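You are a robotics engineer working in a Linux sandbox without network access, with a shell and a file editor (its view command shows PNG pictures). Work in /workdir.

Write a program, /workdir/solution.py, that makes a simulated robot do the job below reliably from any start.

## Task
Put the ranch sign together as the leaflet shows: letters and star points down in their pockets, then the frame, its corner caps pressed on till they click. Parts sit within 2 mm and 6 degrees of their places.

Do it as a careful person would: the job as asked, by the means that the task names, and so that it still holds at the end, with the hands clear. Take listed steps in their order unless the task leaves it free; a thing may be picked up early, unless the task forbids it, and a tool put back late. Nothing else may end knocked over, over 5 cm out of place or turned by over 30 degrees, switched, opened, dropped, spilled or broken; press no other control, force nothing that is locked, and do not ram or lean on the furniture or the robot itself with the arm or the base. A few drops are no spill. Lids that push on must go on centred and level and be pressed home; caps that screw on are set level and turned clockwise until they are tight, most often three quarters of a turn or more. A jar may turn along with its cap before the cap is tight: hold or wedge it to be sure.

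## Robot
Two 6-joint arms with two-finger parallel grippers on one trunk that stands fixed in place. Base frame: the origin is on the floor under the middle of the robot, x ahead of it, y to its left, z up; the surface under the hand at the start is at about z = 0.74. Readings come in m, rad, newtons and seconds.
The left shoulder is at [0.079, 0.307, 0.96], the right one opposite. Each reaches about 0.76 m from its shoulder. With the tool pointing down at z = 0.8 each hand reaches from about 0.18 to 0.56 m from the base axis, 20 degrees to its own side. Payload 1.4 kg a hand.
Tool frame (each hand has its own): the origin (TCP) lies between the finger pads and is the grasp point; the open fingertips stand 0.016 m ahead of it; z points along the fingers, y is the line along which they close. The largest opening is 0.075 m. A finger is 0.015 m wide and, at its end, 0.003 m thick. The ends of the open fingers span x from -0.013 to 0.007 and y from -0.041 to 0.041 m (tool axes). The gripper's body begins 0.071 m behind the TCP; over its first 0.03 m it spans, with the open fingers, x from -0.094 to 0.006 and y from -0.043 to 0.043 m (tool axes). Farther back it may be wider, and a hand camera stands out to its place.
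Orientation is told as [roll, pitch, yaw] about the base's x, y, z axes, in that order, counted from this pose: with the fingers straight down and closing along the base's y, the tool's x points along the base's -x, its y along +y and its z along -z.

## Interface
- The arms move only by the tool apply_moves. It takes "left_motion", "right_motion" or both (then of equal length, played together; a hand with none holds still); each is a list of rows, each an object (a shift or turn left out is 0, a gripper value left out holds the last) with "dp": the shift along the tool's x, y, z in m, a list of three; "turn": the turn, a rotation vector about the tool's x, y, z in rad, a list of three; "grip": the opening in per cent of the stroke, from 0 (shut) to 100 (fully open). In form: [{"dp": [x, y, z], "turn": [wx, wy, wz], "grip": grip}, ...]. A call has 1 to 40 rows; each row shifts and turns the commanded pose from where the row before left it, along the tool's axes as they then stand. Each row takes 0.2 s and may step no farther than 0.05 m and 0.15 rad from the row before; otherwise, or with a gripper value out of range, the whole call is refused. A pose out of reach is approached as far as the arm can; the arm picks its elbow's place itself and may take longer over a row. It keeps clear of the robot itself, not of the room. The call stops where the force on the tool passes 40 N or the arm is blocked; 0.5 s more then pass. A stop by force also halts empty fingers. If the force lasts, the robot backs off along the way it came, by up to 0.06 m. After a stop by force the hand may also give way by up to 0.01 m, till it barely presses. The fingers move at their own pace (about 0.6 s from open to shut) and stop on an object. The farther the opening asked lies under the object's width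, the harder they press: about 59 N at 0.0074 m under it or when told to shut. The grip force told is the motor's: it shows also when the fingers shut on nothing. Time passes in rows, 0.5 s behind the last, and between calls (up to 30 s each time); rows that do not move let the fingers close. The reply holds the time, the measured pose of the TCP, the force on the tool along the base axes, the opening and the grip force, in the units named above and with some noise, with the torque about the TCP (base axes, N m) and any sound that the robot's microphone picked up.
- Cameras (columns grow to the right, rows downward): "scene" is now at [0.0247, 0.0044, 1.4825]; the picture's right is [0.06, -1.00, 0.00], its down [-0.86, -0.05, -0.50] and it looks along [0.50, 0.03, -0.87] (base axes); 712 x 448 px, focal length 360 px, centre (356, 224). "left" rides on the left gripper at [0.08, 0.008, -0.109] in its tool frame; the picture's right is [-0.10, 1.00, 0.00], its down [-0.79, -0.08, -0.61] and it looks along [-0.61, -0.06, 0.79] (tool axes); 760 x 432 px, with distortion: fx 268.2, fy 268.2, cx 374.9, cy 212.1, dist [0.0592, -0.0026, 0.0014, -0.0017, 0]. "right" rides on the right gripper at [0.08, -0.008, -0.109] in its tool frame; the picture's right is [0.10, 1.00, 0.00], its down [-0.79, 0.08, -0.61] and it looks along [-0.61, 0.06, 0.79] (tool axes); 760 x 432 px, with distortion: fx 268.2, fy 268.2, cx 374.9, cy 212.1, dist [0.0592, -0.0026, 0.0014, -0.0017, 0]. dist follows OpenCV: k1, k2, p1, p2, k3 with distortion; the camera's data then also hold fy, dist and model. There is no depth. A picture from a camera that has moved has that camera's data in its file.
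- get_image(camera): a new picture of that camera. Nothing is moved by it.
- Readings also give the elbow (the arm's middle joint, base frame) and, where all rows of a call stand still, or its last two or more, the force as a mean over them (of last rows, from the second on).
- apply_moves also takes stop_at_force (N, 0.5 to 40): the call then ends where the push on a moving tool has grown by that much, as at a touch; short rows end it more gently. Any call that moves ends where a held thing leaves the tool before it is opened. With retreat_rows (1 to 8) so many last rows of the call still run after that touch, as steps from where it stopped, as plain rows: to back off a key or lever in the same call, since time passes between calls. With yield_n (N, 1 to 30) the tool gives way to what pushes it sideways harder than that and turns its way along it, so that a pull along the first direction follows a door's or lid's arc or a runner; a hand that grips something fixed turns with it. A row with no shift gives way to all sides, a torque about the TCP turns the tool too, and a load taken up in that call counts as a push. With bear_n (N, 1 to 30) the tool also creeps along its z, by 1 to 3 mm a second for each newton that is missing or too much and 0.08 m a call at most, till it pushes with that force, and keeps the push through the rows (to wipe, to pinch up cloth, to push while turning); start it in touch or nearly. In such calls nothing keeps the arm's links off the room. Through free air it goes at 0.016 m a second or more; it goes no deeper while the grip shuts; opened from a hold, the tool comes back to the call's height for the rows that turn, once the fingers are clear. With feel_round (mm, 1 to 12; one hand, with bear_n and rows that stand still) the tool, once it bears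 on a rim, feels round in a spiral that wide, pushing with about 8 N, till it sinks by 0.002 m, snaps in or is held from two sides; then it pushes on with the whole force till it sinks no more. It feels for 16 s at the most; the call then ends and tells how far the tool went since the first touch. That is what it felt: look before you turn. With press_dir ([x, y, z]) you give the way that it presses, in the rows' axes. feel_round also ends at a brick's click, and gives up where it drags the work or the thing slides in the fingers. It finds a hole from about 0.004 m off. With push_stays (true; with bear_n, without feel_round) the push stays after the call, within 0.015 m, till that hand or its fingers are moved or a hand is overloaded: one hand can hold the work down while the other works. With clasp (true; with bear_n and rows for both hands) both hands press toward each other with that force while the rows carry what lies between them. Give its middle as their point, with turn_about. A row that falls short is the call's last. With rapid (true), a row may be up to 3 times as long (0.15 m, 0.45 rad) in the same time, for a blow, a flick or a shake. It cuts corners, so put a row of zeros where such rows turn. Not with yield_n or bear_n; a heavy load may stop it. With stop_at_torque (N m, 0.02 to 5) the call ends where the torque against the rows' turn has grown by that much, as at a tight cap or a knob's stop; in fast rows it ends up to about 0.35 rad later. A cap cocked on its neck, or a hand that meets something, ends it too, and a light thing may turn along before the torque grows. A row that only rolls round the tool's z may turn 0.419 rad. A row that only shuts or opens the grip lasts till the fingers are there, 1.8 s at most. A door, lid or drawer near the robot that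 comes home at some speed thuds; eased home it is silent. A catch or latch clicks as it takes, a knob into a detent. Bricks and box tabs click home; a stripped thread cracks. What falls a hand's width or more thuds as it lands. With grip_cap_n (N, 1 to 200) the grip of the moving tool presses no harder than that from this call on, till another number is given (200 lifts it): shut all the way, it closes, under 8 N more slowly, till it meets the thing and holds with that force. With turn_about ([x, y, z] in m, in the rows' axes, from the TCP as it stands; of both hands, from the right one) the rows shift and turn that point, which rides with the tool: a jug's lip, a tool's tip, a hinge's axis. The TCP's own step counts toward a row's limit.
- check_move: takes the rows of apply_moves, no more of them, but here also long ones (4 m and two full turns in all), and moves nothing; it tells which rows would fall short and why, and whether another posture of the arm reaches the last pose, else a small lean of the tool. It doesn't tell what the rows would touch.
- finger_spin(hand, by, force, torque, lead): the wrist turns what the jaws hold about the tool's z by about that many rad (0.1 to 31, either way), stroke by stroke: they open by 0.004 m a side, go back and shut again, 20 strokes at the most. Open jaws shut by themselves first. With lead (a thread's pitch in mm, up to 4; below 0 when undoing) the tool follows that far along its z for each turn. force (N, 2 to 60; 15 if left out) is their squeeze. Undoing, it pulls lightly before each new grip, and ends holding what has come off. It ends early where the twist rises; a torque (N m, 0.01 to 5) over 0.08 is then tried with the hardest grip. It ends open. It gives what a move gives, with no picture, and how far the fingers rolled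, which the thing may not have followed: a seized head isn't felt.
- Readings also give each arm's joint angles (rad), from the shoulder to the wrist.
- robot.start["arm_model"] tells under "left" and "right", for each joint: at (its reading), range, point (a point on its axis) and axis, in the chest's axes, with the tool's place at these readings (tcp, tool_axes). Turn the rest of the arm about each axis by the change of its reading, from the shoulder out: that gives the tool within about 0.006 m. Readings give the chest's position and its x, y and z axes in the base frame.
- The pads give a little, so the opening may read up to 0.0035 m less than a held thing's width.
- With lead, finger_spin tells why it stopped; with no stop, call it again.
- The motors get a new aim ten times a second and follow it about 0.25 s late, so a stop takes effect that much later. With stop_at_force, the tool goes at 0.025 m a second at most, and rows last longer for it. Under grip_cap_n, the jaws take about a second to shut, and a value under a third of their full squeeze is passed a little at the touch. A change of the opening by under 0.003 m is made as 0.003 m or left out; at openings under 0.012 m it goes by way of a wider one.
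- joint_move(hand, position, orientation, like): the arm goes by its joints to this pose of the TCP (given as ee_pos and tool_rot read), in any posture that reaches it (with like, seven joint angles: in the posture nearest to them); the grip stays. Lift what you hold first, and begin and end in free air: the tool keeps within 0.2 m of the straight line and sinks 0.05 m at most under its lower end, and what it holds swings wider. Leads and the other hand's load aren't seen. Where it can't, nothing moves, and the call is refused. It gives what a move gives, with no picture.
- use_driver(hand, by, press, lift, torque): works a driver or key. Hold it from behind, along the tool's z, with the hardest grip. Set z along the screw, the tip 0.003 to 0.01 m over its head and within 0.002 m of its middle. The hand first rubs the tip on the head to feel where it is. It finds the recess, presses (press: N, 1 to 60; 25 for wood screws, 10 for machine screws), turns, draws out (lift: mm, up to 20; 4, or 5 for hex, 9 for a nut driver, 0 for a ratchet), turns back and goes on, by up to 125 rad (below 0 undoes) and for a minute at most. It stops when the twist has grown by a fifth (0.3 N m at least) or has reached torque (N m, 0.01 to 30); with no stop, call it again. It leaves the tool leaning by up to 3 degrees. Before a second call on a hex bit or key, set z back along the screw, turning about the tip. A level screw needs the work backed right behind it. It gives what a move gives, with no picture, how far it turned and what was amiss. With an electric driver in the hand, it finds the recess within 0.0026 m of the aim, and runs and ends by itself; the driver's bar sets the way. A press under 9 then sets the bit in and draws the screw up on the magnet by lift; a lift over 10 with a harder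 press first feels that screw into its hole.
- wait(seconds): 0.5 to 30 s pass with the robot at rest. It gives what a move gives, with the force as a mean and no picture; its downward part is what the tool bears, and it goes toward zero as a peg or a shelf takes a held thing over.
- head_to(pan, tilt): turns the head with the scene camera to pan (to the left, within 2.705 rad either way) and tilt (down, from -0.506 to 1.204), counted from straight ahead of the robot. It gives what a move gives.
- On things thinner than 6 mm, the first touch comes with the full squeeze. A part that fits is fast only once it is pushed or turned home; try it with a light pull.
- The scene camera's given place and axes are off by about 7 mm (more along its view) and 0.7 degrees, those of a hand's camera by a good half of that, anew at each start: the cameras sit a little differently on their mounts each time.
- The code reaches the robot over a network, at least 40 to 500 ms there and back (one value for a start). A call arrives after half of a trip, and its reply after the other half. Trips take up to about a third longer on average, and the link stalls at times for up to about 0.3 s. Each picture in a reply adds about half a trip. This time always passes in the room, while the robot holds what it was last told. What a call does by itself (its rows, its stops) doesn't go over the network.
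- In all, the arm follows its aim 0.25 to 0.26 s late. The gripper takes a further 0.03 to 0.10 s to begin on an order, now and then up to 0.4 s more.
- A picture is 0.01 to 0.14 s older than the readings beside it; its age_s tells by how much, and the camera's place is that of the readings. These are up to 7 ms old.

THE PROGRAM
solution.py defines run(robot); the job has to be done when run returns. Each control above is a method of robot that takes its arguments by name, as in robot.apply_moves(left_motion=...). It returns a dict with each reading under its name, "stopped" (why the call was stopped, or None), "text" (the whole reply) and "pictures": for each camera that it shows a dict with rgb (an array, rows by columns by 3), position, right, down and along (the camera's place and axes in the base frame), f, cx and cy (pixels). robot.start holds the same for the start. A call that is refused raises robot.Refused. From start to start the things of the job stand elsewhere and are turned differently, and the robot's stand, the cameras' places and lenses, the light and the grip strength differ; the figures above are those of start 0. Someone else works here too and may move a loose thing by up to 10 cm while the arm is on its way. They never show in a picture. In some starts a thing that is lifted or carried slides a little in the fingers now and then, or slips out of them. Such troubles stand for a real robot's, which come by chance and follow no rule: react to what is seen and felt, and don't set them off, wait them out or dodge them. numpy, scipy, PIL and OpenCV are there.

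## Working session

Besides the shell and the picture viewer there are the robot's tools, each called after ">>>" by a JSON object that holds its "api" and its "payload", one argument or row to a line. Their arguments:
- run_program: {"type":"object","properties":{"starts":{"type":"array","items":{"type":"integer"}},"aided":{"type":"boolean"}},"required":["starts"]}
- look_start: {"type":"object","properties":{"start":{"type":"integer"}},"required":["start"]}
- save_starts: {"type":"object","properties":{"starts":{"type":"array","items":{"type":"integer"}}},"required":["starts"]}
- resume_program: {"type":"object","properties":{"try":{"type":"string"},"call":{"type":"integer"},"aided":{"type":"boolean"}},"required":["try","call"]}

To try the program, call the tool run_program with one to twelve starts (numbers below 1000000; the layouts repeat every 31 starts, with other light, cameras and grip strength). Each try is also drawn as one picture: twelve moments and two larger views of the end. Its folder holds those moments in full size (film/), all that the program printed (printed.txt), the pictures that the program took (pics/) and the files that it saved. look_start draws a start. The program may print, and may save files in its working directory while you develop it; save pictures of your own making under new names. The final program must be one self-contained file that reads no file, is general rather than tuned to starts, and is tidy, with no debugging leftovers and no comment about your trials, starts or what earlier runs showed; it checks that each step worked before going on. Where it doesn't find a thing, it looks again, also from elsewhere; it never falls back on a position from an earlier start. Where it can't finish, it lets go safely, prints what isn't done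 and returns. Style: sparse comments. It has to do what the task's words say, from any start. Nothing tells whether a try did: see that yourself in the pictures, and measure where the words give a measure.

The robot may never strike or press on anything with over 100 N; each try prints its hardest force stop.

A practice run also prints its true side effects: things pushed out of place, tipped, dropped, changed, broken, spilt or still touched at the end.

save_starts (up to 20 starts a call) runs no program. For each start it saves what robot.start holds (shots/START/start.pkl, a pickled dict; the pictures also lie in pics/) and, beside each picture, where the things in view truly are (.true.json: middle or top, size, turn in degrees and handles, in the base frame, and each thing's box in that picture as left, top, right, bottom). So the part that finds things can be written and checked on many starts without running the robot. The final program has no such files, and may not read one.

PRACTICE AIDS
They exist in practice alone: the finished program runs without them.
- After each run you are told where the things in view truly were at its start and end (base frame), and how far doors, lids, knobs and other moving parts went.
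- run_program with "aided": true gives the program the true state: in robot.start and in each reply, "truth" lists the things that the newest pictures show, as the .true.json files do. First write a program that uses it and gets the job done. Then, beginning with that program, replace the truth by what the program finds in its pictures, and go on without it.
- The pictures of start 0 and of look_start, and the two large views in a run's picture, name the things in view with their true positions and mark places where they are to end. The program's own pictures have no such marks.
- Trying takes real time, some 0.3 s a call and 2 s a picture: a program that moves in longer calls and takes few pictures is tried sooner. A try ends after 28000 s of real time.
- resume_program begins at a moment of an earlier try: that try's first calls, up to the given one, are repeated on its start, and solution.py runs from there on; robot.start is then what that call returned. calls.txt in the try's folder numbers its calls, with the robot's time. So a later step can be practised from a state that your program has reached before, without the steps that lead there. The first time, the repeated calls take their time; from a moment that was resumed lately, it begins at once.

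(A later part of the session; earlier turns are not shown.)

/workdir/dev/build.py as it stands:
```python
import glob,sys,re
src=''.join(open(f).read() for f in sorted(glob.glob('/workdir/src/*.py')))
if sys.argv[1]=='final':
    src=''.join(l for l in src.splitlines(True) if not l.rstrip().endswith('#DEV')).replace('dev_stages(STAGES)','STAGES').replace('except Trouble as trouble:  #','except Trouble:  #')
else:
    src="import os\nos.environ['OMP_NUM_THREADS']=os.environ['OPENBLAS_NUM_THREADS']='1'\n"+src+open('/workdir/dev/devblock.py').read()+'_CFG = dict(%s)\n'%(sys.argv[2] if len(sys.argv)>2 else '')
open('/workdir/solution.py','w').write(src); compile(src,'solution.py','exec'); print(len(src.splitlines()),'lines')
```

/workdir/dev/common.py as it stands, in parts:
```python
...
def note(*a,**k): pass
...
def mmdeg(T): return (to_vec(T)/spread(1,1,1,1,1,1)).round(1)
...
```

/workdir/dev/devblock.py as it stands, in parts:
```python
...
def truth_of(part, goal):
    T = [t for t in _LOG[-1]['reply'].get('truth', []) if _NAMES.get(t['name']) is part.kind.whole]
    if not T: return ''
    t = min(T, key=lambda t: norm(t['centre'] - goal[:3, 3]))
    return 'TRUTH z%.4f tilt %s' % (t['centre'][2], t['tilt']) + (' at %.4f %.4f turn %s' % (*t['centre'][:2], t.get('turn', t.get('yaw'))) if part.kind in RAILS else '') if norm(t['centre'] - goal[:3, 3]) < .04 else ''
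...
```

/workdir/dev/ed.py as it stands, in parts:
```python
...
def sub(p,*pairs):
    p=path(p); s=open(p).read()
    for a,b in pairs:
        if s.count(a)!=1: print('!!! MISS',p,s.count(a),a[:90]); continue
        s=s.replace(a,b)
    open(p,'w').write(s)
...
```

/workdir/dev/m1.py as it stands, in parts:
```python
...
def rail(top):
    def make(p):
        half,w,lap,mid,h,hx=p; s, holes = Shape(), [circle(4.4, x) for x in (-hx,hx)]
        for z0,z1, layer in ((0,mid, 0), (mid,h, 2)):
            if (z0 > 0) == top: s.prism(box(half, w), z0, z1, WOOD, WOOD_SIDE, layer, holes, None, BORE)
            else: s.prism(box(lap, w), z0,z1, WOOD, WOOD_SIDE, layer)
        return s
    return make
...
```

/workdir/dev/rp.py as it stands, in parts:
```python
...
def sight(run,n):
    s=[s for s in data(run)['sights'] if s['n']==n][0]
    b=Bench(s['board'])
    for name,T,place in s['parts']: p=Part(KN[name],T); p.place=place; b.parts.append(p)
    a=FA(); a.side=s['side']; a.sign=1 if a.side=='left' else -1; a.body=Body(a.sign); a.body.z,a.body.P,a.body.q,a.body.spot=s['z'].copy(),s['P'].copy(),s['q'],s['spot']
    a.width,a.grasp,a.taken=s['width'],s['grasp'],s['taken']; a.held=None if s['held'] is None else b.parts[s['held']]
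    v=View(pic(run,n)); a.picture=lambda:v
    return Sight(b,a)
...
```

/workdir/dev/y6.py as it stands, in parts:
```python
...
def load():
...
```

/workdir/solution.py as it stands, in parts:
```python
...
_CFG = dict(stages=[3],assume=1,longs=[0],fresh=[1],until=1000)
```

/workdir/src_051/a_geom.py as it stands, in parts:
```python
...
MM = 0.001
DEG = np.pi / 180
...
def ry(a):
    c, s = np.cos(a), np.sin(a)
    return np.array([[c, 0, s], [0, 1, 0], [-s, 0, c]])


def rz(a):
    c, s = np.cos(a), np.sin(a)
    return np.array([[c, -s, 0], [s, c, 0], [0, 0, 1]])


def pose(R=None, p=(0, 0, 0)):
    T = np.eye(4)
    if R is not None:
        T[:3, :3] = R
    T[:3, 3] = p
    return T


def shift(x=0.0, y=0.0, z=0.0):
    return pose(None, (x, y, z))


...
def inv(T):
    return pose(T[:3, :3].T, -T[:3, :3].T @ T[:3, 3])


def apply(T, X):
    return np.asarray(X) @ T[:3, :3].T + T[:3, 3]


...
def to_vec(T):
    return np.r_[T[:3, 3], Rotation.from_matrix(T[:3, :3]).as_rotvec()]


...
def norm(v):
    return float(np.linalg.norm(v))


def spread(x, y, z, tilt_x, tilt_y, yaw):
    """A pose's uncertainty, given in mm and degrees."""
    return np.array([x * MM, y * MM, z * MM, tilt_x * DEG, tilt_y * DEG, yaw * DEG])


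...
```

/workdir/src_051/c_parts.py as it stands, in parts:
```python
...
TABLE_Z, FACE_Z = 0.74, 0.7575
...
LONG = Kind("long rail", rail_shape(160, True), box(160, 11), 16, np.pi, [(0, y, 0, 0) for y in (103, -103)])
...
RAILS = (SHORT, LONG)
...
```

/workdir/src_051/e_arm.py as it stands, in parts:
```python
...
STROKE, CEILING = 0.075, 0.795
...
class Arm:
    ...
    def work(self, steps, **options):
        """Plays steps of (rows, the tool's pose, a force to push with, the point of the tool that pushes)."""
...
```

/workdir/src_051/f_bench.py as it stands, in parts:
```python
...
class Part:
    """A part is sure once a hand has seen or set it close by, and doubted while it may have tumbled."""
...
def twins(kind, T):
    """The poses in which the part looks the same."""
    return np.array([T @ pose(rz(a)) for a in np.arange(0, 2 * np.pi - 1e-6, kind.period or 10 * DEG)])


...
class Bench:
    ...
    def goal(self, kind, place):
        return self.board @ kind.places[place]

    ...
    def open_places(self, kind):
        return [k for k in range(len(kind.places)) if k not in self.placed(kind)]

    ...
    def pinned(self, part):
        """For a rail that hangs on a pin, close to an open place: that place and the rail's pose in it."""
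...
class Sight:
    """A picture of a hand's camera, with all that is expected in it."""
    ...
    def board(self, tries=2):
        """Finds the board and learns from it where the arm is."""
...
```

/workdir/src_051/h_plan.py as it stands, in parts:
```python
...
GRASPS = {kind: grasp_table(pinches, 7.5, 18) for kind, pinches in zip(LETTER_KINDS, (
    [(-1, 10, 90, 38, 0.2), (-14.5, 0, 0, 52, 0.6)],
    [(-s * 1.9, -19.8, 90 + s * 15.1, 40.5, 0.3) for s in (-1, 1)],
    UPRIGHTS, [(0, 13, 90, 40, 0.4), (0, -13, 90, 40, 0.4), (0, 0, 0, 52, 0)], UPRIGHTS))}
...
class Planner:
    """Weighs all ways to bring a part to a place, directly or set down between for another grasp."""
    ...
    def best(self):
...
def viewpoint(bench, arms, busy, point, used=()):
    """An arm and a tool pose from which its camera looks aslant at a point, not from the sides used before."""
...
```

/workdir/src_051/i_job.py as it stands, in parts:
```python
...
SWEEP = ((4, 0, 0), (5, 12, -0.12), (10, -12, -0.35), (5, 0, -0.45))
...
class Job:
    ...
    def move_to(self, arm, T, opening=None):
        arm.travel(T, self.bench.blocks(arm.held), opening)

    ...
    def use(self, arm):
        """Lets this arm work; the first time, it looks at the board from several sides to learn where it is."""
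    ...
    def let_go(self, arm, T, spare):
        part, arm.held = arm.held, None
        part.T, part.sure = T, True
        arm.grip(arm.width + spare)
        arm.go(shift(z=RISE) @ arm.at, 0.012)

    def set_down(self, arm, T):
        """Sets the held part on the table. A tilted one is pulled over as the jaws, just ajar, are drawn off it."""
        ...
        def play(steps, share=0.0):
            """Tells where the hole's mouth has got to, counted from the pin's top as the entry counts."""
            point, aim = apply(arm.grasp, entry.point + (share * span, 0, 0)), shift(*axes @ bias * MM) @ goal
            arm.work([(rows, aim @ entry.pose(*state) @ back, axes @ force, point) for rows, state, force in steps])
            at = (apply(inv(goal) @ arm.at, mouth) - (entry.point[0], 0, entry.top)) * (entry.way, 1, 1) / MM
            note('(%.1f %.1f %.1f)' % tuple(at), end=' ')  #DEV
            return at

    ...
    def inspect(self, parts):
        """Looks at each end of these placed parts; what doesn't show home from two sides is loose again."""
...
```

```bash
cd /workdir/dev; cat ed.py; cat common.py | head -30; cat > e160.py <<'E'
from ed import sub
sub('f_bench','''    def pinned(self, part):
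        """For a rail that hangs on a pin, close to an open place: that place and the rail's pose in it."""
        holes = np.outer((-1, 1), (part.kind.outline[:, 0].max() - 0.011, 0, 0))
        for place in self.open_places(part.kind) if part.kind in RAILS else ():
            for T in twins(part.kind, self.goal(part.kind, place)):
                off = np.linalg.norm((apply(part.T, holes) - apply(T, holes))[:, :2], axis=1)
                if off.min() < 0.007 and off.max() < 0.016:
                    return place, T
''','''    def pinned(self, part, slack=0.0):
        """For a rail that hangs on a pin, close to an open place: that place and the rail's pose in it."""
        for place in self.open_places(part.kind) if part.kind in RAILS else ():
            for T in twins(part.kind, self.goal(part.kind, place)):
                off = np.linalg.norm((apply(part.T, holes(part.kind)) - apply(T, holes(part.kind)))[:, :2], axis=1)
                if off.min() < 0.007 + slack and off.max() < 0.018 + slack:
                    return place, T
''')
sub('f_bench','''def outline_at(outline, T):''','''def holes(rail):
    return np.outer((-1, 1), (rail.outline[:, 0].max() - 0.011, 0, 0))


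def outline_at(outline, T):''')
sub('f_bench','''    def recognise(self, part):
        """Tries each way that the part may lie or lean, and takes on the one that shows best."""
        camera, whole, floor = self.body.camera(), part.kind.whole, self.bench.floor(part.T[:2, 3])
''','''    def hanging(self, part):
        """For a rail close to an open place: how well it shows with one end on its pin, and in what pose."""
        camera, start, near, found = self.body.camera(), part.T, self.bench.pinned(part, 0.016), [(0, None)]
        for hole, pitch in product(holes(part.kind), (0, 3 * DEG)) if near else ():
            pivot = near[1] @ pose(ry(np.sign(hole[0]) * pitch), hole)
            part.T = pivot @ shift(*-hole)
            fit = self.fit([part], inv(camera) @ pivot, spread(0.5, 0.5, 2, 1, 1.5, 1.5), (20, 8, 3, 2))
            found.append((fit.merit, camera @ fit.T @ shift(*-hole)))
        part.T = start
        return max(found, key=lambda row: row[0])

    def recognise(self, part):
        """Tries each way that the part may lie or lean, and takes on the one that shows best."""
        camera, whole, floor = self.body.camera(), part.kind.whole, self.bench.floor(part.T[:2, 3])
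        merit, hung = self.hanging(part)
''')
sub('f_bench','''        part.kind, part.T = kind, T
        return score > 0.42
''','''        if merit: note('hung %.2f' % merit, end=' ')  #DEV
        if merit > max(score - 0.1, 0.42):
            score, kind, T = merit, whole, hung
        part.kind, part.T = kind, T
        return score > 0.42
''')
E
PYTHONPATH=. python e160.py; python build.py dev; cat > t160.py <<'E'
from rp import *
import io
for run,ns in (('053_start239',(20,22,24,35,37)),):
    for n in ns:
        S=sight(run,n); S.board(1)
        p=[p for p in S.bench.parts if p.kind is LONG and p.T[0,3]<.35][0]; p.place=None
        g=min(twins(LONG,S.bench.goal(LONG,1)),key=lambda T:norm(to_vec(inv(T)@p.T)[3:]))
        print('\n',n,'start',mmdeg(inv(g)@p.T))
        m,T=S.hanging(p); print('  hung',round(m,2),mmdeg(inv(g)@T))
        S.recognise(p); print('  rec',mmdeg(inv(g)@p.T), bool(S.bench.pinned(p)))
E
python t160.py
```

```text
def path(p): return p if p.startswith('/') else '/workdir/src/'+p+('' if p.endswith('.py') else '.py')
def sub(p,*pairs):
    p=path(p); s=open(p).read()
    for a,b in pairs:
        if s.count(a)!=1: print('!!! MISS',p,s.count(a),a[:90]); continue
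        s=s.replace(a,b)
    open(p,'w').write(s)
def cut(p,a,b,new):
    p=path(p); s=open(p).read(); i=s.index(a); j=s.index(b,i+1) if b else len(s)
    open(p,'w').write(s[:i]+new+s[j:])
import os
os.environ['OMP_NUM_THREADS']=os.environ['OPENBLAS_NUM_THREADS']='1'
import glob,pickle,time,json,sys
def note(*a,**k): pass
def keep_sight(s): pass
def keep_rest(*a): pass
def mmdeg(T): return (to_vec(T)/spread(1,1,1,1,1,1)).round(1)
for _f in sorted(glob.glob('/workdir/src/*.py')): exec(compile(open(_f).read(),_f,'exec'))
np.set_printoptions(suppress=True,precision=4,linewidth=200)
def save(n,im): cv2.imwrite('/workdir/view/'+n+'.png',np.ascontiguousarray(np.clip(im,0,255).astype('u1')[...,::-1]) if im.ndim==3 else im)
def pics(run):
    L=pickle.load(open(f'/workdir/runs/{run}/log.pkl','rb')); out={}
    for i,l in enumerate(L):
        if l['name']=='get_image':
            c=l['args']['camera']; p=dict(l['reply']['pictures'][c]); p.update(cam=c,tag=l.get('tag'),state=l['state'],cmd=l.get('cmd')); out[i]=p
    return out
def overlay(v,items,scale=2,roi=None,col=(0,255,255)):
    ids,_,_=v.paint(items)
    x0,y0,x1,y1=roi or (0,0,v.w,v.h)
    U,V=np.meshgrid((np.arange(int((x1-x0)*scale))+.5)/scale-.5+x0,(np.arange(int((y1-y0)*scale))+.5)/scale-.5+y0)
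    im=v.read(np.stack([U,V],-1),v.rgb)
    k=ids[np.round((V+.5)*FINE-.5).astype(int).clip(0,ids.shape[0]-1),np.round((U+.5)*FINE-.5).astype(int).clip(0,ids.shape[1]-1)]
    e=(k!=np.roll(k,1,0))|(k!=np.roll(k,1,1)); e&=((np.arange(e.shape[0])[:,None]//2+np.arange(e.shape[1])//2)%2==0)
    im[e]=col; return im
def montage(t,n):
    t=list(t)
    while len(t)%n: t.append(t[0]*0)
    return np.vstack([np.hstack(t[j:j+n]) for j in range(0,len(t),n)])
def label(im,s): return cv2.putText(np.ascontiguousarray(np.clip(im,0,255).astype('u1')),str(s),(4,16),0,.5,(255,255,0),1)
_COL=[(230,25,75),(60,180,75),(0,130,200),(245,130,48),(145,30,180),(70,200,200),(240,50,230),(128,128,0),(0,0,0),(128,0,0),(0,0,128),(128,128,128)]
2398 lines

 20 start [0. 0. 0. 0. 0. 0.]Traceback (most recent call last):
  File "/workdir/dev/e160.py", line 2, in <module>
    sub('f_bench','''    def pinned(self, part):
    ~~~^^^^^^^^^^^^^^^^^^^^^^^^^^^^^^^^^^^^^^^^^
            """For a rail that hangs on a pin, close to an open place: that place and the rail's pose in it."""
            ^^^^^^^^^^^^^^^^^^^^^^^^^^^^^^^^^^^^^^^^^^^^^^^^^^^^^^^^^^^^^^^^^^^^^^^^^^^^^^^^^^^^^^^^^^^^^^^^^^^
    ...<12 lines>...
                        return place, T
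                        ^^^^^^^^^^^^^^^
    ''')
    ^^^^
  File "/workdir/dev/ed.py", line 4, in sub
    for a,b in pairs:
        ^^^
ValueError: too many values to unpack (expected 2)
Traceback (most recent call last):
  File "/workdir/dev/t160.py", line 9, in <module>
    m,T=S.hanging(p); print('  hung',round(m,2),mmdeg(inv(g)@T))
        ^^^^^^^^^
AttributeError: 'Sight' object has no attribute 'hanging'
```

```bash
cd /workdir/dev; sed -i 's/^from ed import sub$/from ed import sub as _s\ndef sub(p,a,b): _s(p,(a,b))/' e160.py; PYTHONPATH=. python e160.py; python t160.py
```

```text
 20 start [0. 0. 0. 0. 0. 0.]
  hung 0.81 [-0.4 -1.6  7.3 -0.9 -2.5 -0.4]
  rec [-0.4 -1.6  7.3 -0.9 -2.5 -0.4] True

 22 start [0. 0. 0. 0. 0. 0.]
  hung 0.61 [ 0.6 -0.7  7.2  0.3 -2.9 -0.5]
  rec [ 0.6 -0.7  7.2  0.3 -2.9 -0.5] True

 24 start [ 0.7 -0.3  6.3  0.4 -2.2 -0.2]
  hung 0.85 [-0.1 -1.6  9.  -0.1 -3.3 -0.8]
  rec [-0.1 -1.6  9.  -0.1 -3.3 -0.8] True

 35 start [11.3 -1.4 11.   3.  -0.9 -0.2]
  hung 0.64 [ 0.2 -2.1  8.  -0.  -3.3 -0.9]
  rec [ 0.2 -2.1  8.  -0.  -3.3 -0.9] True

 37 start [-11.3   1.4  11.   -3.    0.9  -0.2]
  hung 0.76 [ 0.1  2.1  8.2 -0.   3.1 -0.8]
  rec [ 0.1  2.1  8.2 -0.   3.1 -0.8] True
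```

```bash
cd /workdir/dev; cat > e161.py <<'E'
from ed import sub
sub('i_job',
('''self.ready, self.sour, self.setbacks, self.lost = set(), Counter(), [], []''',
 '''self.ready, self.sour, self.setbacks, self.lost, self.flip = set(), Counter(), [], [], 1'''),
('''        play([(rows, (0, 0, -6.5, tilt, aside * MM / span), (0, 0, 1.5)) for rows, aside, tilt in SWEEP], 0.3)
''','''        swing = self.flip * MM / span
        play([(rows, (0, 0, -6.5, tilt, aside * swing), (0, 0, 1.5)) for rows, aside, tilt in SWEEP], 0.3)
'''),
('''                    self.inspect([part])
                note('  LEFT',''','''                    self.inspect([part])
                if part.kind in RAILS and part.place is None:
                    self.flip = -self.flip
                    self.sour.update((arm, grasp) for grasp in GRASPS[part.kind])
                note('  LEFT','''),
('''(tried[part] % 3 == 2 or not move)''','''(tried[part] % 3 == 1 or not move)'''),
('''for kind in kinds) + 12):''','''for kind in kinds) + 24):'''),
)
E
PYTHONPATH=. python e161.py; python build.py dev "stages=[3],assume=1,longs=[0],fresh=[1],until=1000"
```

```text
2420 lines
```

>>> {"api": "resume_program", "payload": {
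  "try": "051_start239",
  "call": 395,
  "aided": true
}}

```text
start 239: the program ran to its end; ended at 924 s after 91 calls; force stops 0; side effects: none; picture: runs/054_start239/film.png
truly, at the start (base frame, m): wooden r letter middle [0.295, -0.266, 0.749], turned -54.0 degrees; wooden a letter middle [0.495, -0.088, 0.749], turned -10.0 degrees; wooden n letter middle [0.453, -0.192, 0.749], turned 73.0 degrees; wooden c letter middle [0.362, -0.163, 0.749], turned -59.0 degrees; wooden h letter middle [0.379, -0.27, 0.749], turned 3.0 degrees; star point middle [0.222, -0.062, 0.751], turned -79.0 degrees; star point middle [0.2, 0.047, 0.751], turned -54.0 degrees; star point middle [0.519, -0.284, 0.751], turned -94.0 degrees; star point middle [0.55, 0.002, 0.751], turned 148.0 degrees; star point middle [0.523, -0.196, 0.751], turned -4.0 degrees; short frame rail middle [0.458, 0.41, 0.748], turned 14.0 degrees; long frame rail middle [0.44, 0.491, 0.748], turned 0.0 degrees; short frame rail middle [0.335, 0.621, 0.748], turned 2.0 degrees; long frame rail middle [0.349, 0.548, 0.748], turned 5.0 degrees; corner cap middle [0.225, -0.193, 0.748], turned -87.0 degrees; corner cap middle [0.291, -0.078, 0.748], turned 166.0 degrees
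truly, at the end (base frame, m): wooden r letter middle [0.331, 0.251, 0.762], turned -90.0 degrees; wooden a letter middle [0.331, 0.2, 0.762], turned -90.0 degrees; wooden n letter middle [0.331, 0.149, 0.762], turned 90.0 degrees; wooden c letter middle [0.331, 0.098, 0.762], turned -90.0 degrees; wooden h letter middle [0.332, 0.047, 0.762], turned -91.0 degrees; star point middle [0.425, 0.122, 0.764], turned -162.0 degrees; star point middle [0.424, 0.177, 0.764], turned -18.0 degrees; star point middle [0.392, 0.167, 0.764], turned 54.0 degrees; star point middle [0.445, 0.15, 0.764], turned -90.0 degrees; star point middle [0.392, 0.132, 0.764], turned 125.0 degrees; short frame rail middle [0.385, 0.0, 0.766], turned 0.0 degrees; long frame rail middle [0.489, 0.15, 0.766], turned -90.0 degrees; short frame rail middle [0.385, 0.299, 0.766], turned 0.0 degrees; long frame rail middle [0.282, 0.15, 0.766], turned -90.0 degrees; corner cap middle [0.225, -0.193, 0.748], turned -87.0 degrees; corner cap middle [0.291, -0.078, 0.748], turned 166.0 degrees
```

```bash
cd /workdir; cat runs/054_start239/out.txt; cat > dev/tr.py <<'E'
import pickle,sys
d=pickle.load(open('/workdir/runs/%s/log.pkl'%sys.argv[1],'rb'))
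last=None
for n,l in enumerate(d['log'],1):
    t=[(t['centre'],t['yaw'],t['tilt'],t['foot_top_z']) for t in l['reply'].get('truth',[]) if 'long' in t['name'] and t['centre'][0]<.4]
    if t and t!=last: print(n,l['name'],t); last=t
E
python dev/tr.py 054_start239
```

```text
look [0.372 0.164] 15 2 True [('long rail', 0.6, False), ('star point', 0.6, False), ('star point', 0.59, False), ('short rail', 0.59, False), ('star point', 0.58, False), ('long rail', 0.53, False)]
look [0.372 0.164] 18 2 True [('cap', 0.89, True), ('cap', 0.86, True), ('cap', 0.85, True), ('cap', 0.84, True), ('long rail', 0.58, True)]
#8 b0.73/1845 d18.8 #10 b0.58/1592 d1.8 #12 b0.56/995 d1.9 #14 b0.55/1126 d2.0 calibrated left 4
#16 b0.70/952 d1.0 s0.53/533 rise -0.3 inspected long rail 1 1
#18 b0.49/449 d3.1 s0.52/485 rise -1.0 inspected long rail 1 1
#20 b0.71/1120 d2.4 s0.88/325 rise 6.2 inspected long rail 0 1
#22 b0.56/1262 d1.7 s0.61/486 rise 12.6 inspected long rail 0 1
LOOSE long rail TRUTH z0.7750 tilt 3 at 0.2800 0.1490 turn -91.0
777 EXAMINE long rail [0.269 0.163] (via 21 0 ) #24 b0.60/1014 d0.7 r [(np.float64(0.92), 0), (np.float64(0.72), 12), (np.float64(0.18), 11), (np.float64(0.18), 11)] hung 0.88 is 0 TRUTH z0.7750 tilt 3 at 0.2800 0.1490 turn -91.0
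783 TAMP left 0 [ 0. -1.4 8.4 -0.4 -3.5 -0.9] #26 b0.56/547 d3.8 TRUTH z0.7750 tilt 8 at 0.2820 0.1490 turn -90.0
#31 b0.70/1052 d1.8 s0.89/321 rise 10.7 inspected long rail 0 1
#33 b0.58/1296 d1.7 s0.62/494 rise 14.6 inspected long rail 0 1
LOOSE long rail TRUTH z0.7750 tilt 3 at 0.2820 0.1490 turn -90.0
806 EXAMINE long rail [0.27 0.163] (via 21 0 ) #35 b0.63/1067 d0.9 r [(np.float64(0.78), 0), (np.float64(0.71), 12), (np.float64(0.42), 11), (np.float64(0.42), 11)] hung 0.87 is 0 TRUTH z0.7750 tilt 3 at 0.2820 0.1490 turn -90.0
812 long rail right lean 0 to 1 #38 b0.59/809 d17.6 #40 b0.69/1349 d7.1 #42 b0.67/1080 d3.3 #44 b0.64/1147 d1.1 calibrated right 4
#46 b0.54/1082 d1.1 p0.90/259 [-0.8 1.1 0.1] over [-0.1 -0.4 -0.4] #49 p0.59/158 [0.2 0.1 0. ] miss [-1.2 0.5 0.8] w-0.1 w-0.5 
  try 0 STOP stopped in row 4 (right hand): the held thing left the tool; the commanded pose is now the measured one

TROUBLE stopped in row 4 (right hand): the held thing left the tool; the commanded pose is now the measured one
look [0.372 0.164] 18 2 True [('long rail', 0.6, True)]
848 EXAMINE long rail [0.269 0.137] #58 b0.62/1158 d1.3 r [(np.float64(0.68), 0), (np.float64(0.55), 12), (np.float64(0.44), 11), (np.float64(0.39), 11)] is 0 TRUTH z0.7660 tilt 0 at 0.2820 0.1490 turn -90.0
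853 long rail left lean 0 to 1 #61 b0.64/975 d0.6 r [(np.float64(0.65), 0), (np.float64(0.47), 12), (np.float64(0.22), 11), (np.float64(0.17), 11)] lean 0.80 4 #63 b0.62/1031 d0.4 p0.93/199 [-15. 9.8 0. ] over [-0.9 -0.2 -3. ] #66 p0.84/152 [-1.1 0.1 0.1] miss [-2.3 -1.4 -3.8] miss [-2.1 0.4 0.2] w-0.1 w-0.5 
  try 0 #73 b0.57/1095 d1.0 h0.39|0.59 SLID [ 6. -0.2 -1.6 0.5 -0.8 -0.4]  [-0. 0. -0. 0. 0. 0.] (-5.6 0.5 -2.0) S(-0.9 0.1 -3.1) (2.5 -0.1 -12.6) (0.8 -0.5 -11.2) (0.4 0.9 -14.6) end [ 0.3 0.6 -0. 0.1 0.7 -0.1] HOME
#82 b0.65/1269 d0.5 s0.82/272 rise -1.2   LEFT True TRUTH z0.7660 tilt 0 at 0.2820 0.1500 turn -90.0
#84 b0.71/1035 d1.8 s0.53/529 rise -0.3 inspected long rail 1 1
#86 b0.48/470 d2.0 s0.49/463 rise -0.9 inspected long rail 1 1
#88 b0.76/1156 d2.2 s0.87/321 rise 0.3 inspected long rail 1 1
#90 b0.60/912 d1.7 s0.89/790 rise 0.8 inspected long rail 1 1

real 269 cpu 20 clock 923.6
1 joint_move [([0.28, 0.149, 0.775], -91.0, 3, [0.758, 0.792])]
27 apply_moves [([0.281, 0.149, 0.775], -91.0, 8, [0.758, 0.792])]
28 apply_moves [([0.282, 0.149, 0.775], -90.0, 8, [0.758, 0.792])]
29 apply_moves [([0.282, 0.149, 0.775], -90.0, 3, [0.758, 0.792])]
51 apply_moves [([0.281, 0.149, 0.775], -90.0, 3, [0.758, 0.792])]
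53 apply_moves [([0.282, 0.149, 0.766], -90.0, 0, [0.758, 0.774])]
71 apply_moves [([0.28, 0.15, 0.792], -91.0, 1, [0.783, 0.801])]
72 apply_moves [([0.279, 0.159, 0.809], -91.0, 8, [0.778, 0.839])]
74 apply_moves [([0.281, 0.157, 0.791], -90.0, 3, [0.774, 0.808])]
75 apply_moves [([0.281, 0.153, 0.783], -90.0, 1, [0.775, 0.792])]
76 apply_moves [([0.281, 0.149, 0.776], -90.0, 3, [0.76, 0.792])]
77 apply_moves [([0.282, 0.149, 0.767], -90.0, 1, [0.758, 0.776])]
78 apply_moves [([0.282, 0.15, 0.766], -90.0, 0, [0.758, 0.774])]
```

```bash
cd /workdir/dev; cat > e162.py <<'E'
from ed import sub
sub('f_bench',
('self.bench.pinned(part, 0.016)','self.bench.pinned(part, 0.04)'),
('''        for hole, pitch in product(holes(part.kind), (0, 3 * DEG)) if near else ():
            pivot = near[1] @ pose(ry(np.sign(hole[0]) * pitch), hole)''','''        for hole, pitch in product(holes(part.kind), (0, 3, 6)) if near else ():
            pivot = near[1] @ pose(ry(np.sign(hole[0]) * pitch * DEG), hole)'''))
sub('h_plan',
('''    def best(self):
        self.total = 0  #DEV
''','''    def by_higher_end(self):
        """A move with no entry, which holds a pinned rail by the end that isn't down; or None."""
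        self.taking += [np.inf if T[2, 0] > 0.01 else 0 for T, _ in self.starts]
        cost = self.own + self.taking.min(1)
        move = self.move(cost.argmin(), None)
        move.place, move.end = self.bench.pinned(Part(self.kind, move.start))
        return move if np.isfinite(cost.min()) else None

    def best(self):
        self.total = 0  #DEV
'''))
sub('i_job',
('''                    self.flip = -self.flip
                    self.sour.update((arm, grasp) for grasp in GRASPS[part.kind])
''','''                    self.flip = -self.flip
'''),
('''        used, guess = [], Part(part.kind, part.T)
''','''        used, guess, bench = [], Part(part.kind, part.T), self.bench
'''),
('''            arm, T = viewpoint(self.bench, self.arms, self.busy, part.T[:3, 3], used)
            self.use(arm)
            self.move_to(arm, T, STROKE)
            sight = Sight(self.bench, arm)
''','''            arm, T = viewpoint(bench, self.arms, self.busy, part.T[:3, 3], used)
            self.use(arm)
            self.move_to(arm, T, STROKE)
            sight = Sight(bench, arm)
'''),
('''                part.sure, part.doubted = True, False
                return
''','''                if not part.sure and bench.pinned(part) and part.T[2, 3] < FACE_Z + 0.002:
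                    part.place, part.T = bench.pinned(part)
                part.sure, part.doubted = True, False
                return
'''),
('''        self.bench.parts.remove(part)
        self.bench.ruled_out.append(guess)
''','''        bench.parts.remove(part)
        bench.ruled_out.append(guess)
'''),
('''    def fit_in(self, move):
''','''    def coax(self, move):
        """Feels for the pin with the held end of a rail whose other end is on its pin, and works it down."""
        arm, part, goal = move.arm, move.part, move.end
        near, far = holes(part.kind)
        point, back, span = apply(arm.grasp, near), shift(*-far) @ inv(arm.grasp), norm(far - near) / MM

        def play(sink, steps):
            height = max(apply(inv(goal) @ arm.at, point)[2] / MM - sink, 0)
            arm.work([(rows, goal @ pose(rz(-y / span) @ ry(height / span), far) @ back, goal[:3, :3] @ force, point)
                      for rows, y, force in steps])
            note('(%.1f %.1f %.1f)' % tuple((apply(inv(goal) @ arm.at, point) - near) / MM), truth_of(part, goal), end=' ')  #DEV
            return height

        for push in (0, 3, -3, 1.5, -1.5, 4, -4):
            if not play(4, [(4, 5, (push, 1, -2.5)), (8, -5, (push, -1, -2.5)), (4, 0, (push, 0, -2.5))]):
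                break
        play(0, [(3, 0, (0, 0, -1))])
        part.place = move.place
        self.let_go(arm, goal, 0.005)
        self.inspect([part])

    def fit_in(self, move):
'''),
('''                self.set_down(arm, move.end)
            else:
                self.fit_in(move)
''','''                self.set_down(arm, move.end)
            elif move.entries:
                self.fit_in(move)
            else:
                self.coax(move)
'''),
('''            move = tried[part] % 5 != 4 and Planner(bench, self.arms, part, self.sour).best()
            stuck = part.kind is LONG and bench.pinned(part) and (tried[part] % 3 == 1 or not move)
''','''            pinned, turn = bench.pinned(part), tried[part] % 3
            move = pinned and turn == 1 and Planner(bench, self.arms, part, self.sour).by_higher_end()
            move = move or tried[part] % 5 != 4 and Planner(bench, self.arms, part, self.sour).best()
            stuck = part.kind is LONG and pinned and (turn == 2 or not move)
'''),
)
E
PYTHONPATH=. python e162.py; grep -n "places\b" ../src/c_parts.py | head; grep -n "LONG = \|SHORT = " -A2 ../src/c_parts.py; python build.py dev "stages=[3],assume=1,longs=[0],fresh=[1],until=1000"
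```

```text
59:    def __init__(self, name, shape, outline, height, period, places=(), sunk=None, whole=None):
64:        self.places = [flat(x * MM, y * MM, z * MM, yaw) for x, y, z, yaw in places]
122:    pockets = [grown(LETTERS[k.name][0], 0.27) + k.places[0][:2, 3] / MM for k in LETTER_KINDS]
123:    pockets += [KITE_POCKET @ T[:2, :2].T + T[:2, 3] / MM for T in STAR.places]
106:SHORT = Kind("short rail", rail_shape(114, False), box(114, 11), 16, np.pi,
107-             [(x, 0, 0, np.pi / 2) for x in (149, -149)])
108:LONG = Kind("long rail", rail_shape(160, True), box(160, 11), 16, np.pi, [(0, y, 0, 0) for y in (103, -103)])
109-CAP = Kind("cap", Shape().lathe([(9.9, 0), (9.9, 11.7), (8.6, 13.7), (5.2, 15.5), (0.5, 16)], IRON, IRON),
110-           circle(10), 16, 0, [(x, y, 16, 0) for x, y in PINS])
2454 lines
```

>>> {"api": "resume_program", "payload": {
  "try": "051_start239",
  "call": 395,
  "aided": true
}}

```text
start 239: the program ran to its end; ended at 848 s after 55 calls; force stops 0; side effects: none; picture: runs/055_start239/film.png
truly, at the start (base frame, m): wooden r letter middle [0.295, -0.266, 0.749], turned -54.0 degrees; wooden a letter middle [0.495, -0.088, 0.749], turned -10.0 degrees; wooden n letter middle [0.453, -0.192, 0.749], turned 73.0 degrees; wooden c letter middle [0.362, -0.163, 0.749], turned -59.0 degrees; wooden h letter middle [0.379, -0.27, 0.749], turned 3.0 degrees; star point middle [0.222, -0.062, 0.751], turned -79.0 degrees; star point middle [0.2, 0.047, 0.751], turned -54.0 degrees; star point middle [0.519, -0.284, 0.751], turned -94.0 degrees; star point middle [0.55, 0.002, 0.751], turned 148.0 degrees; star point middle [0.523, -0.196, 0.751], turned -4.0 degrees; short frame rail middle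 [0.458, 0.41, 0.748], turned 14.0 degrees; long frame rail middle [0.44, 0.491, 0.748], turned 0.0 degrees; short frame rail middle [0.335, 0.621, 0.748], turned 2.0 degrees; long frame rail middle [0.349, 0.548, 0.748], turned 5.0 degrees; corner cap middle [0.225, -0.193, 0.748], turned -87.0 degrees; corner cap middle [0.291, -0.078, 0.748], turned 166.0 degrees
truly, at the end (base frame, m): wooden r letter middle [0.331, 0.251, 0.762], turned -90.0 degrees; wooden a letter middle [0.331, 0.2, 0.762], turned -90.0 degrees; wooden n letter middle [0.331, 0.149, 0.762], turned 90.0 degrees; wooden c letter middle [0.331, 0.098, 0.762], turned -90.0 degrees; wooden h letter middle [0.332, 0.047, 0.762], turned -91.0 degrees; star point middle [0.425, 0.122, 0.764], turned -162.0 degrees; star point middle [0.424, 0.177, 0.764], turned -18.0 degrees; star point middle [0.392, 0.167, 0.764], turned 54.0 degrees; star point middle [0.445, 0.15, 0.764], turned -90.0 degrees; star point middle [0.392, 0.132, 0.764], turned 125.0 degrees; short frame rail middle [0.385, 0.0, 0.766], turned 0.0 degrees; long frame rail middle [0.489, 0.15, 0.766], turned -90.0 degrees; short frame rail middle [0.385, 0.299, 0.766], turned 0.0 degrees; long frame rail middle [0.282, 0.149, 0.766], turned -90.0 degrees; corner cap middle [0.225, -0.193, 0.748], turned -87.0 degrees; corner cap middle [0.291, -0.078, 0.748], turned 166.0 degrees
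```

```bash
cd /workdir; sed -n '/LOOSE/,$p' runs/055_start239/out.txt; python dev/tr.py 055_start239
```

```text
LOOSE long rail TRUTH z0.7750 tilt 3 at 0.2800 0.1490 turn -91.0
780 EXAMINE long rail [0.269 0.163] (via 21 0 ) #24 b0.59/981 d0.7 r [(np.float64(0.96), 0), (np.float64(0.5), 12), (np.float64(0.45), 11), (np.float64(0.2), 11)] hung 0.83 is 0 TRUTH z0.7750 tilt 3 at 0.2800 0.1490 turn -91.0
785 long rail left lean 0 to 1 #26 b0.61/965 d1.6 r [(np.float64(0.74), 0), (np.float64(0.58), 12), (np.float64(0.25), 11), (np.float64(0.18), 11)] hung 0.82 #28 b0.66/1205 d0.4 p0.99/233 [-3. 0.4 -0.4] over [-0.3 0.5 -0.4] #31 p0.81/150 [ 0.1 -0. -0.1] miss [ 0.1 -0.3 0.8] w-0.1 w-0.5 
  try 0 #37 b0.57/1103 d1.0 h0.67|0.67 [ 3.3 -0.1 -3.6 -0.1 0.1 0.3] (-5.4 -1.6 -0.6) S(3.5 0.2 -1.5) (2.6 0.5 -9.0) (1.1 0.4 -9.2) (0.6 1.3 -14.6) end [ 0.5 1. -0.1 -0.1 0.8 -0.1] HOME
#46 b0.62/1275 d0.5 s0.80/243 rise -1.0   LEFT True TRUTH z0.7660 tilt 0 at 0.2820 0.1490 turn -90.0
#48 b0.70/953 d1.4 s0.54/540 rise -0.3 inspected long rail 1 1
#50 b0.49/457 d2.5 s0.52/480 rise -1.0 inspected long rail 1 1
#52 b0.76/1161 d2.4 s0.91/329 rise 0.4 inspected long rail 1 1
#54 b0.60/925 d2.2 s0.94/783 rise 1.5 inspected long rail 1 1

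real 185 cpu 17 clock 848.0
1 joint_move [([0.28, 0.149, 0.775], -91.0, 3, [0.758, 0.792])]
35 apply_moves [([0.279, 0.15, 0.798], -91.0, 1, [0.786, 0.809])]
36 apply_moves [([0.279, 0.16, 0.814], -90.0, 7, [0.788, 0.84])]
38 apply_moves [([0.281, 0.157, 0.798], -89.0, 6, [0.773, 0.823])]
39 apply_moves [([0.283, 0.149, 0.797], -89.0, 6, [0.773, 0.82])]
40 apply_moves [([0.283, 0.149, 0.778], -89.0, 2, [0.765, 0.791])]
41 apply_moves [([0.282, 0.149, 0.772], -90.0, 1, [0.76, 0.783])]
42 apply_moves [([0.282, 0.149, 0.767], -90.0, 1, [0.758, 0.777])]
44 apply_moves [([0.282, 0.149, 0.766], -90.0, 0, [0.758, 0.774])]
```

```bash
cd /workdir/dev; cat > e163.py <<'E'
from ed import sub
sub('f_bench',
('if merit > max(score - 0.1, 0.42):','if merit > max(score - (0.3 if part.sure else 0.1), 0.42):'))
E
PYTHONPATH=. python e163.py; python build.py dev "stages=[3],assume=1,longs=[0],fresh=[1],until=1000"
```

```text
2454 lines
```

>>> {"api": "resume_program", "payload": {
  "try": "051_start239",
  "call": 395,
  "aided": true
}}

```text
start 239: the program ran to its end; ended at 869 s after 66 calls; force stops 0; side effects: none; picture: runs/056_start239/film.png
truly, at the start (base frame, m): wooden r letter middle [0.295, -0.266, 0.749], turned -54.0 degrees; wooden a letter middle [0.495, -0.088, 0.749], turned -10.0 degrees; wooden n letter middle [0.453, -0.192, 0.749], turned 73.0 degrees; wooden c letter middle [0.362, -0.163, 0.749], turned -59.0 degrees; wooden h letter middle [0.379, -0.27, 0.749], turned 3.0 degrees; star point middle [0.222, -0.062, 0.751], turned -79.0 degrees; star point middle [0.2, 0.047, 0.751], turned -54.0 degrees; star point middle [0.519, -0.284, 0.751], turned -94.0 degrees; star point middle [0.55, 0.002, 0.751], turned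 148.0 degrees; star point middle [0.523, -0.196, 0.751], turned -4.0 degrees; short frame rail middle [0.458, 0.41, 0.748], turned 14.0 degrees; long frame rail middle [0.44, 0.491, 0.748], turned 0.0 degrees; short frame rail middle [0.335, 0.621, 0.748], turned 2.0 degrees; long frame rail middle [0.349, 0.548, 0.748], turned 5.0 degrees; corner cap middle [0.225, -0.193, 0.748], turned -87.0 degrees; corner cap middle [0.291, -0.078, 0.748], turned 166.0 degrees
truly, at the end (base frame, m): wooden r letter middle [0.331, 0.252, 0.762], turned -90.0 degrees; wooden a letter middle [0.331, 0.201, 0.762], turned -90.0 degrees; wooden n letter middle [0.331, 0.149, 0.762], turned 90.0 degrees; wooden c letter middle [0.331, 0.098, 0.762], turned -90.0 degrees; wooden h letter middle [0.332, 0.047, 0.762], turned -91.0 degrees; star point middle [0.425, 0.122, 0.764], turned -162.0 degrees; star point middle [0.424, 0.177, 0.764], turned -18.0 degrees; star point middle [0.392, 0.167, 0.764], turned 54.0 degrees; star point middle [0.444, 0.15, 0.764], turned -90.0 degrees; star point middle [0.392, 0.132, 0.764], turned 125.0 degrees; short frame rail middle [0.386, 0.0, 0.766], turned 0.0 degrees; long frame rail middle [0.489, 0.15, 0.766], turned -90.0 degrees; short frame rail middle [0.385, 0.299, 0.766], turned 0.0 degrees; long frame rail middle [0.282, 0.15, 0.766], turned -90.0 degrees; corner cap middle [0.225, -0.193, 0.748], turned -87.0 degrees; corner cap middle [0.291, -0.078, 0.748], turned 166.0 degrees
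```

```bash
cd /workdir; sed -n '/LOOSE/,$p' runs/056_start239/out.txt; python dev/tr.py 056_start239
```

```text
LOOSE long rail TRUTH z0.7750 tilt 3 at 0.2800 0.1490 turn -91.0
778 EXAMINE long rail [0.269 0.163] (via 21 0 ) #24 b0.60/1012 d0.8 r [(np.float64(0.69), 0), (np.float64(0.39), 11), (np.float64(0.36), 12), (np.float64(0.18), 11)] hung 0.88 is 0 TRUTH z0.7750 tilt 3 at 0.2800 0.1490 turn -91.0
784 long rail right lean 0 to 1 #27 b0.61/816 d18.3 #29 b0.71/1376 d7.1 #31 b0.68/1099 d4.1 #33 b0.64/1139 d1.2 calibrated right 4
#35 b0.58/1140 d1.2 p0.90/263 [-1.2 0.7 0. ] over [-0.2 -0.7 -1.1] #38 p0.60/159 [0.3 0. 0. ] miss [-0.5 0.9 -0.1] w-0.3 w-0.5 
(1.2 -0.6 12.9) TRUTH z0.7720 tilt 2 at 0.2820 0.1490 turn -90.0 (3.1 -0.0 5.4) TRUTH z0.7680 tilt 1 at 0.2820 0.1500 turn -90.0 (-2.3 -0.9 0.7) TRUTH z0.7660 tilt 0 at 0.2820 0.1490 turn -90.0 (2.9 -0.3 -0.0) TRUTH z0.7660 tilt 0 at 0.2820 0.1500 turn -90.0 (1.7 -0.3 0.4) TRUTH z0.7660 tilt 0 at 0.2820 0.1500 turn -90.0 #51 b0.68/1424 d2.6 s0.77/549 rise 2.7 inspected long rail 1 1
#53 b0.53/866 d1.1 s0.44/431 rise 0.5 inspected long rail 1 1
#55 b0.46/832 d1.8 s0.53/471 rise -0.4 inspected long rail 1 1
#57 b0.66/1386 d1.0 s0.33/159 rise 0.3 inspected long rail 0 1
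#59 b0.71/1244 d2.8 s0.93/312 rise 0.2 inspected long rail 1 1
#61 b0.66/1401 d1.4 s0.76/546 rise 3.2 inspected long rail 0 1
#63 b0.59/840 d2.2 s0.48/314 rise 0.6 inspected long rail 1 1
#65 b0.50/1038 d1.1 s0.50/555 rise 0.3 inspected long rail 1 1

real 204 cpu 18 clock 869.3
1 joint_move [([0.28, 0.149, 0.775], -91.0, 3, [0.758, 0.792])]
42 apply_moves [([0.282, 0.149, 0.772], -90.0, 2, [0.758, 0.787])]
43 apply_moves [([0.282, 0.15, 0.768], -90.0, 1, [0.758, 0.779])]
44 apply_moves [([0.282, 0.149, 0.766], -90.0, 0, [0.758, 0.774])]
45 apply_moves [([0.282, 0.15, 0.766], -90.0, 0, [0.758, 0.774])]
```

```bash
cd /workdir/dev; cat >> devblock.py <<'E'
    if _CFG.get('miss'):
        thread0, missed = Job.thread, set()
        def missing(job, arm, goal, entry):
            kind = arm.held.kind
            key = (kind, tuple(goal[:2, 3].round(2)))
            if kind not in RAILS or key in missed: return thread0(job, arm, goal, entry)
            near, flip = holes(kind)[0], job.flip
            turn = (-1) ** len(missed) * 0.007 / (2 * abs(near[0]))
            job.flip = 0
            try: done = thread0(job, arm, goal @ pose(rz(turn), near) @ shift(*-near), entry)
            finally: job.flip = flip
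            if done: missed.add(key)
            return done
        Job.thread = missing
E
python build.py dev "stages=[2,3],miss=1,until=650"
```

```text
2468 lines
```

>>> {"api": "run_program", "payload": {
  "starts": [270,273],
  "aided": true
}}

```text
start 270: the program ran to its end; ended at 491 s after 228 calls; force stops 0; side effects: none; picture: runs/057_start270/film.png
truly, at the start (base frame, m): wooden r letter middle [0.295, -0.266, 0.749], turned -54.0 degrees; wooden a letter middle [0.495, -0.088, 0.749], turned -10.0 degrees; wooden n letter middle [0.453, -0.192, 0.749], turned 73.0 degrees; wooden c letter middle [0.362, -0.163, 0.749], turned -59.0 degrees; wooden h letter middle [0.379, -0.27, 0.749], turned 3.0 degrees; star point middle [0.222, -0.062, 0.751], turned -79.0 degrees; star point middle [0.2, 0.047, 0.751], turned -54.0 degrees; star point middle [0.519, -0.284, 0.751], turned -94.0 degrees; star point middle [0.55, 0.002, 0.751], turned 148.0 degrees; star point middle [0.523, -0.196, 0.751], turned -4.0 degrees; short frame rail middle [0.458, 0.41, 0.748], turned 14.0 degrees; long frame rail middle [0.44, 0.491, 0.748], turned 0.0 degrees; short frame rail middle [0.335, 0.621, 0.748], turned 2.0 degrees; long frame rail middle [0.349, 0.548, 0.748], turned 5.0 degrees; corner cap middle [0.225, -0.193, 0.748], turned -87.0 degrees; corner cap middle [0.291, -0.078, 0.748], turned 166.0 degrees
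truly, at the end (base frame, m): wooden r letter middle [0.295, -0.266, 0.749], turned -54.0 degrees; wooden a letter middle [0.495, -0.088, 0.749], turned -10.0 degrees; wooden n letter middle [0.453, -0.192, 0.749], turned 73.0 degrees; wooden c letter middle [0.362, -0.163, 0.749], turned -59.0 degrees; wooden h letter middle [0.379, -0.27, 0.749], turned 3.0 degrees; star point middle [0.222, -0.062, 0.751], turned -79.0 degrees; star point middle [0.2, 0.047, 0.751], turned -54.0 degrees; star point middle [0.519, -0.284, 0.751], turned -94.0 degrees; star point middle [0.55, 0.002, 0.751], turned 148.0 degrees; star point middle [0.523, -0.196, 0.751], turned -4.0 degrees; short frame rail middle [0.385, 0.001, 0.766], turned 0.0 degrees; long frame rail middle [0.488, 0.15, 0.766], turned -90.0 degrees; short frame rail middle [0.385, 0.3, 0.766], turned 0.0 degrees; long frame rail middle [0.282, 0.15, 0.766], turned -90.0 degrees; corner cap middle [0.225, -0.193, 0.748], turned -87.0 degrees; corner cap middle [0.291, -0.078, 0.748], turned 166.0 degrees

start 273: the program ran to its end; ended at 521 s after 227 calls; force stops 0; side effects: none; picture: runs/057_start273/film.png
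truly, at the start (base frame, m): wooden r letter middle [0.484, -0.343, 0.749], turned -73.0 degrees; wooden a letter middle [0.689, -0.205, 0.749], turned -137.0 degrees; wooden n letter middle [0.248, 0.08, 0.749], turned -161.0 degrees; wooden c letter middle [0.357, -0.118, 0.749], turned -33.0 degrees; wooden h letter middle [0.312, -0.269, 0.749], turned 121.0 degrees; star point middle [0.474, -0.089, 0.751], turned -57.0 degrees; star point middle [0.524, -0.172, 0.751], turned -65.0 degrees; star point middle [0.351, -0.382, 0.751], turned -30.0 degrees; star point middle [0.694, -0.343, 0.751], turned 90.0 degrees; star point middle [0.416, -0.221, 0.751], turned 36.0 degrees; short frame rail middle [0.478, 0.408, 0.748], turned 173.0 degrees; long frame rail middle [0.417, 0.492, 0.748], turned -7.0 degrees; short frame rail middle [0.422, 0.666, 0.748], turned -24.0 degrees; long frame rail middle [0.508, 0.555, 0.748], turned 1.0 degrees; corner cap middle [0.588, 0.204, 0.748], turned -62.0 degrees; corner cap middle [0.23, -0.103, 0.748], turned 23.0 degrees
truly, at the end (base frame, m): wooden r letter middle [0.484, -0.343, 0.749], turned -73.0 degrees; wooden a letter middle [0.689, -0.205, 0.749], turned -137.0 degrees; wooden n letter middle [0.248, 0.08, 0.749], turned -161.0 degrees; wooden c letter middle [0.357, -0.118, 0.749], turned -33.0 degrees; wooden h letter middle [0.312, -0.269, 0.749], turned 121.0 degrees; star point middle [0.474, -0.089, 0.751], turned -57.0 degrees; star point middle [0.524, -0.172, 0.751], turned -65.0 degrees; star point middle [0.351, -0.382, 0.751], turned -30.0 degrees; star point middle [0.694, -0.343, 0.751], turned 90.0 degrees; star point middle [0.416, -0.221, 0.751], turned 36.0 degrees; short frame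 rail middle [0.434, 0.001, 0.766], turned 180.0 degrees; long frame rail middle [0.538, 0.15, 0.766], turned -90.0 degrees; short frame rail middle [0.436, 0.299, 0.766], turned 0.0 degrees; long frame rail middle [0.332, 0.151, 0.766], turned -90.0 degrees; corner cap middle [0.588, 0.204, 0.748], turned -62.0 degrees; corner cap middle [0.23, -0.103, 0.748], turned 23.0 degrees
```

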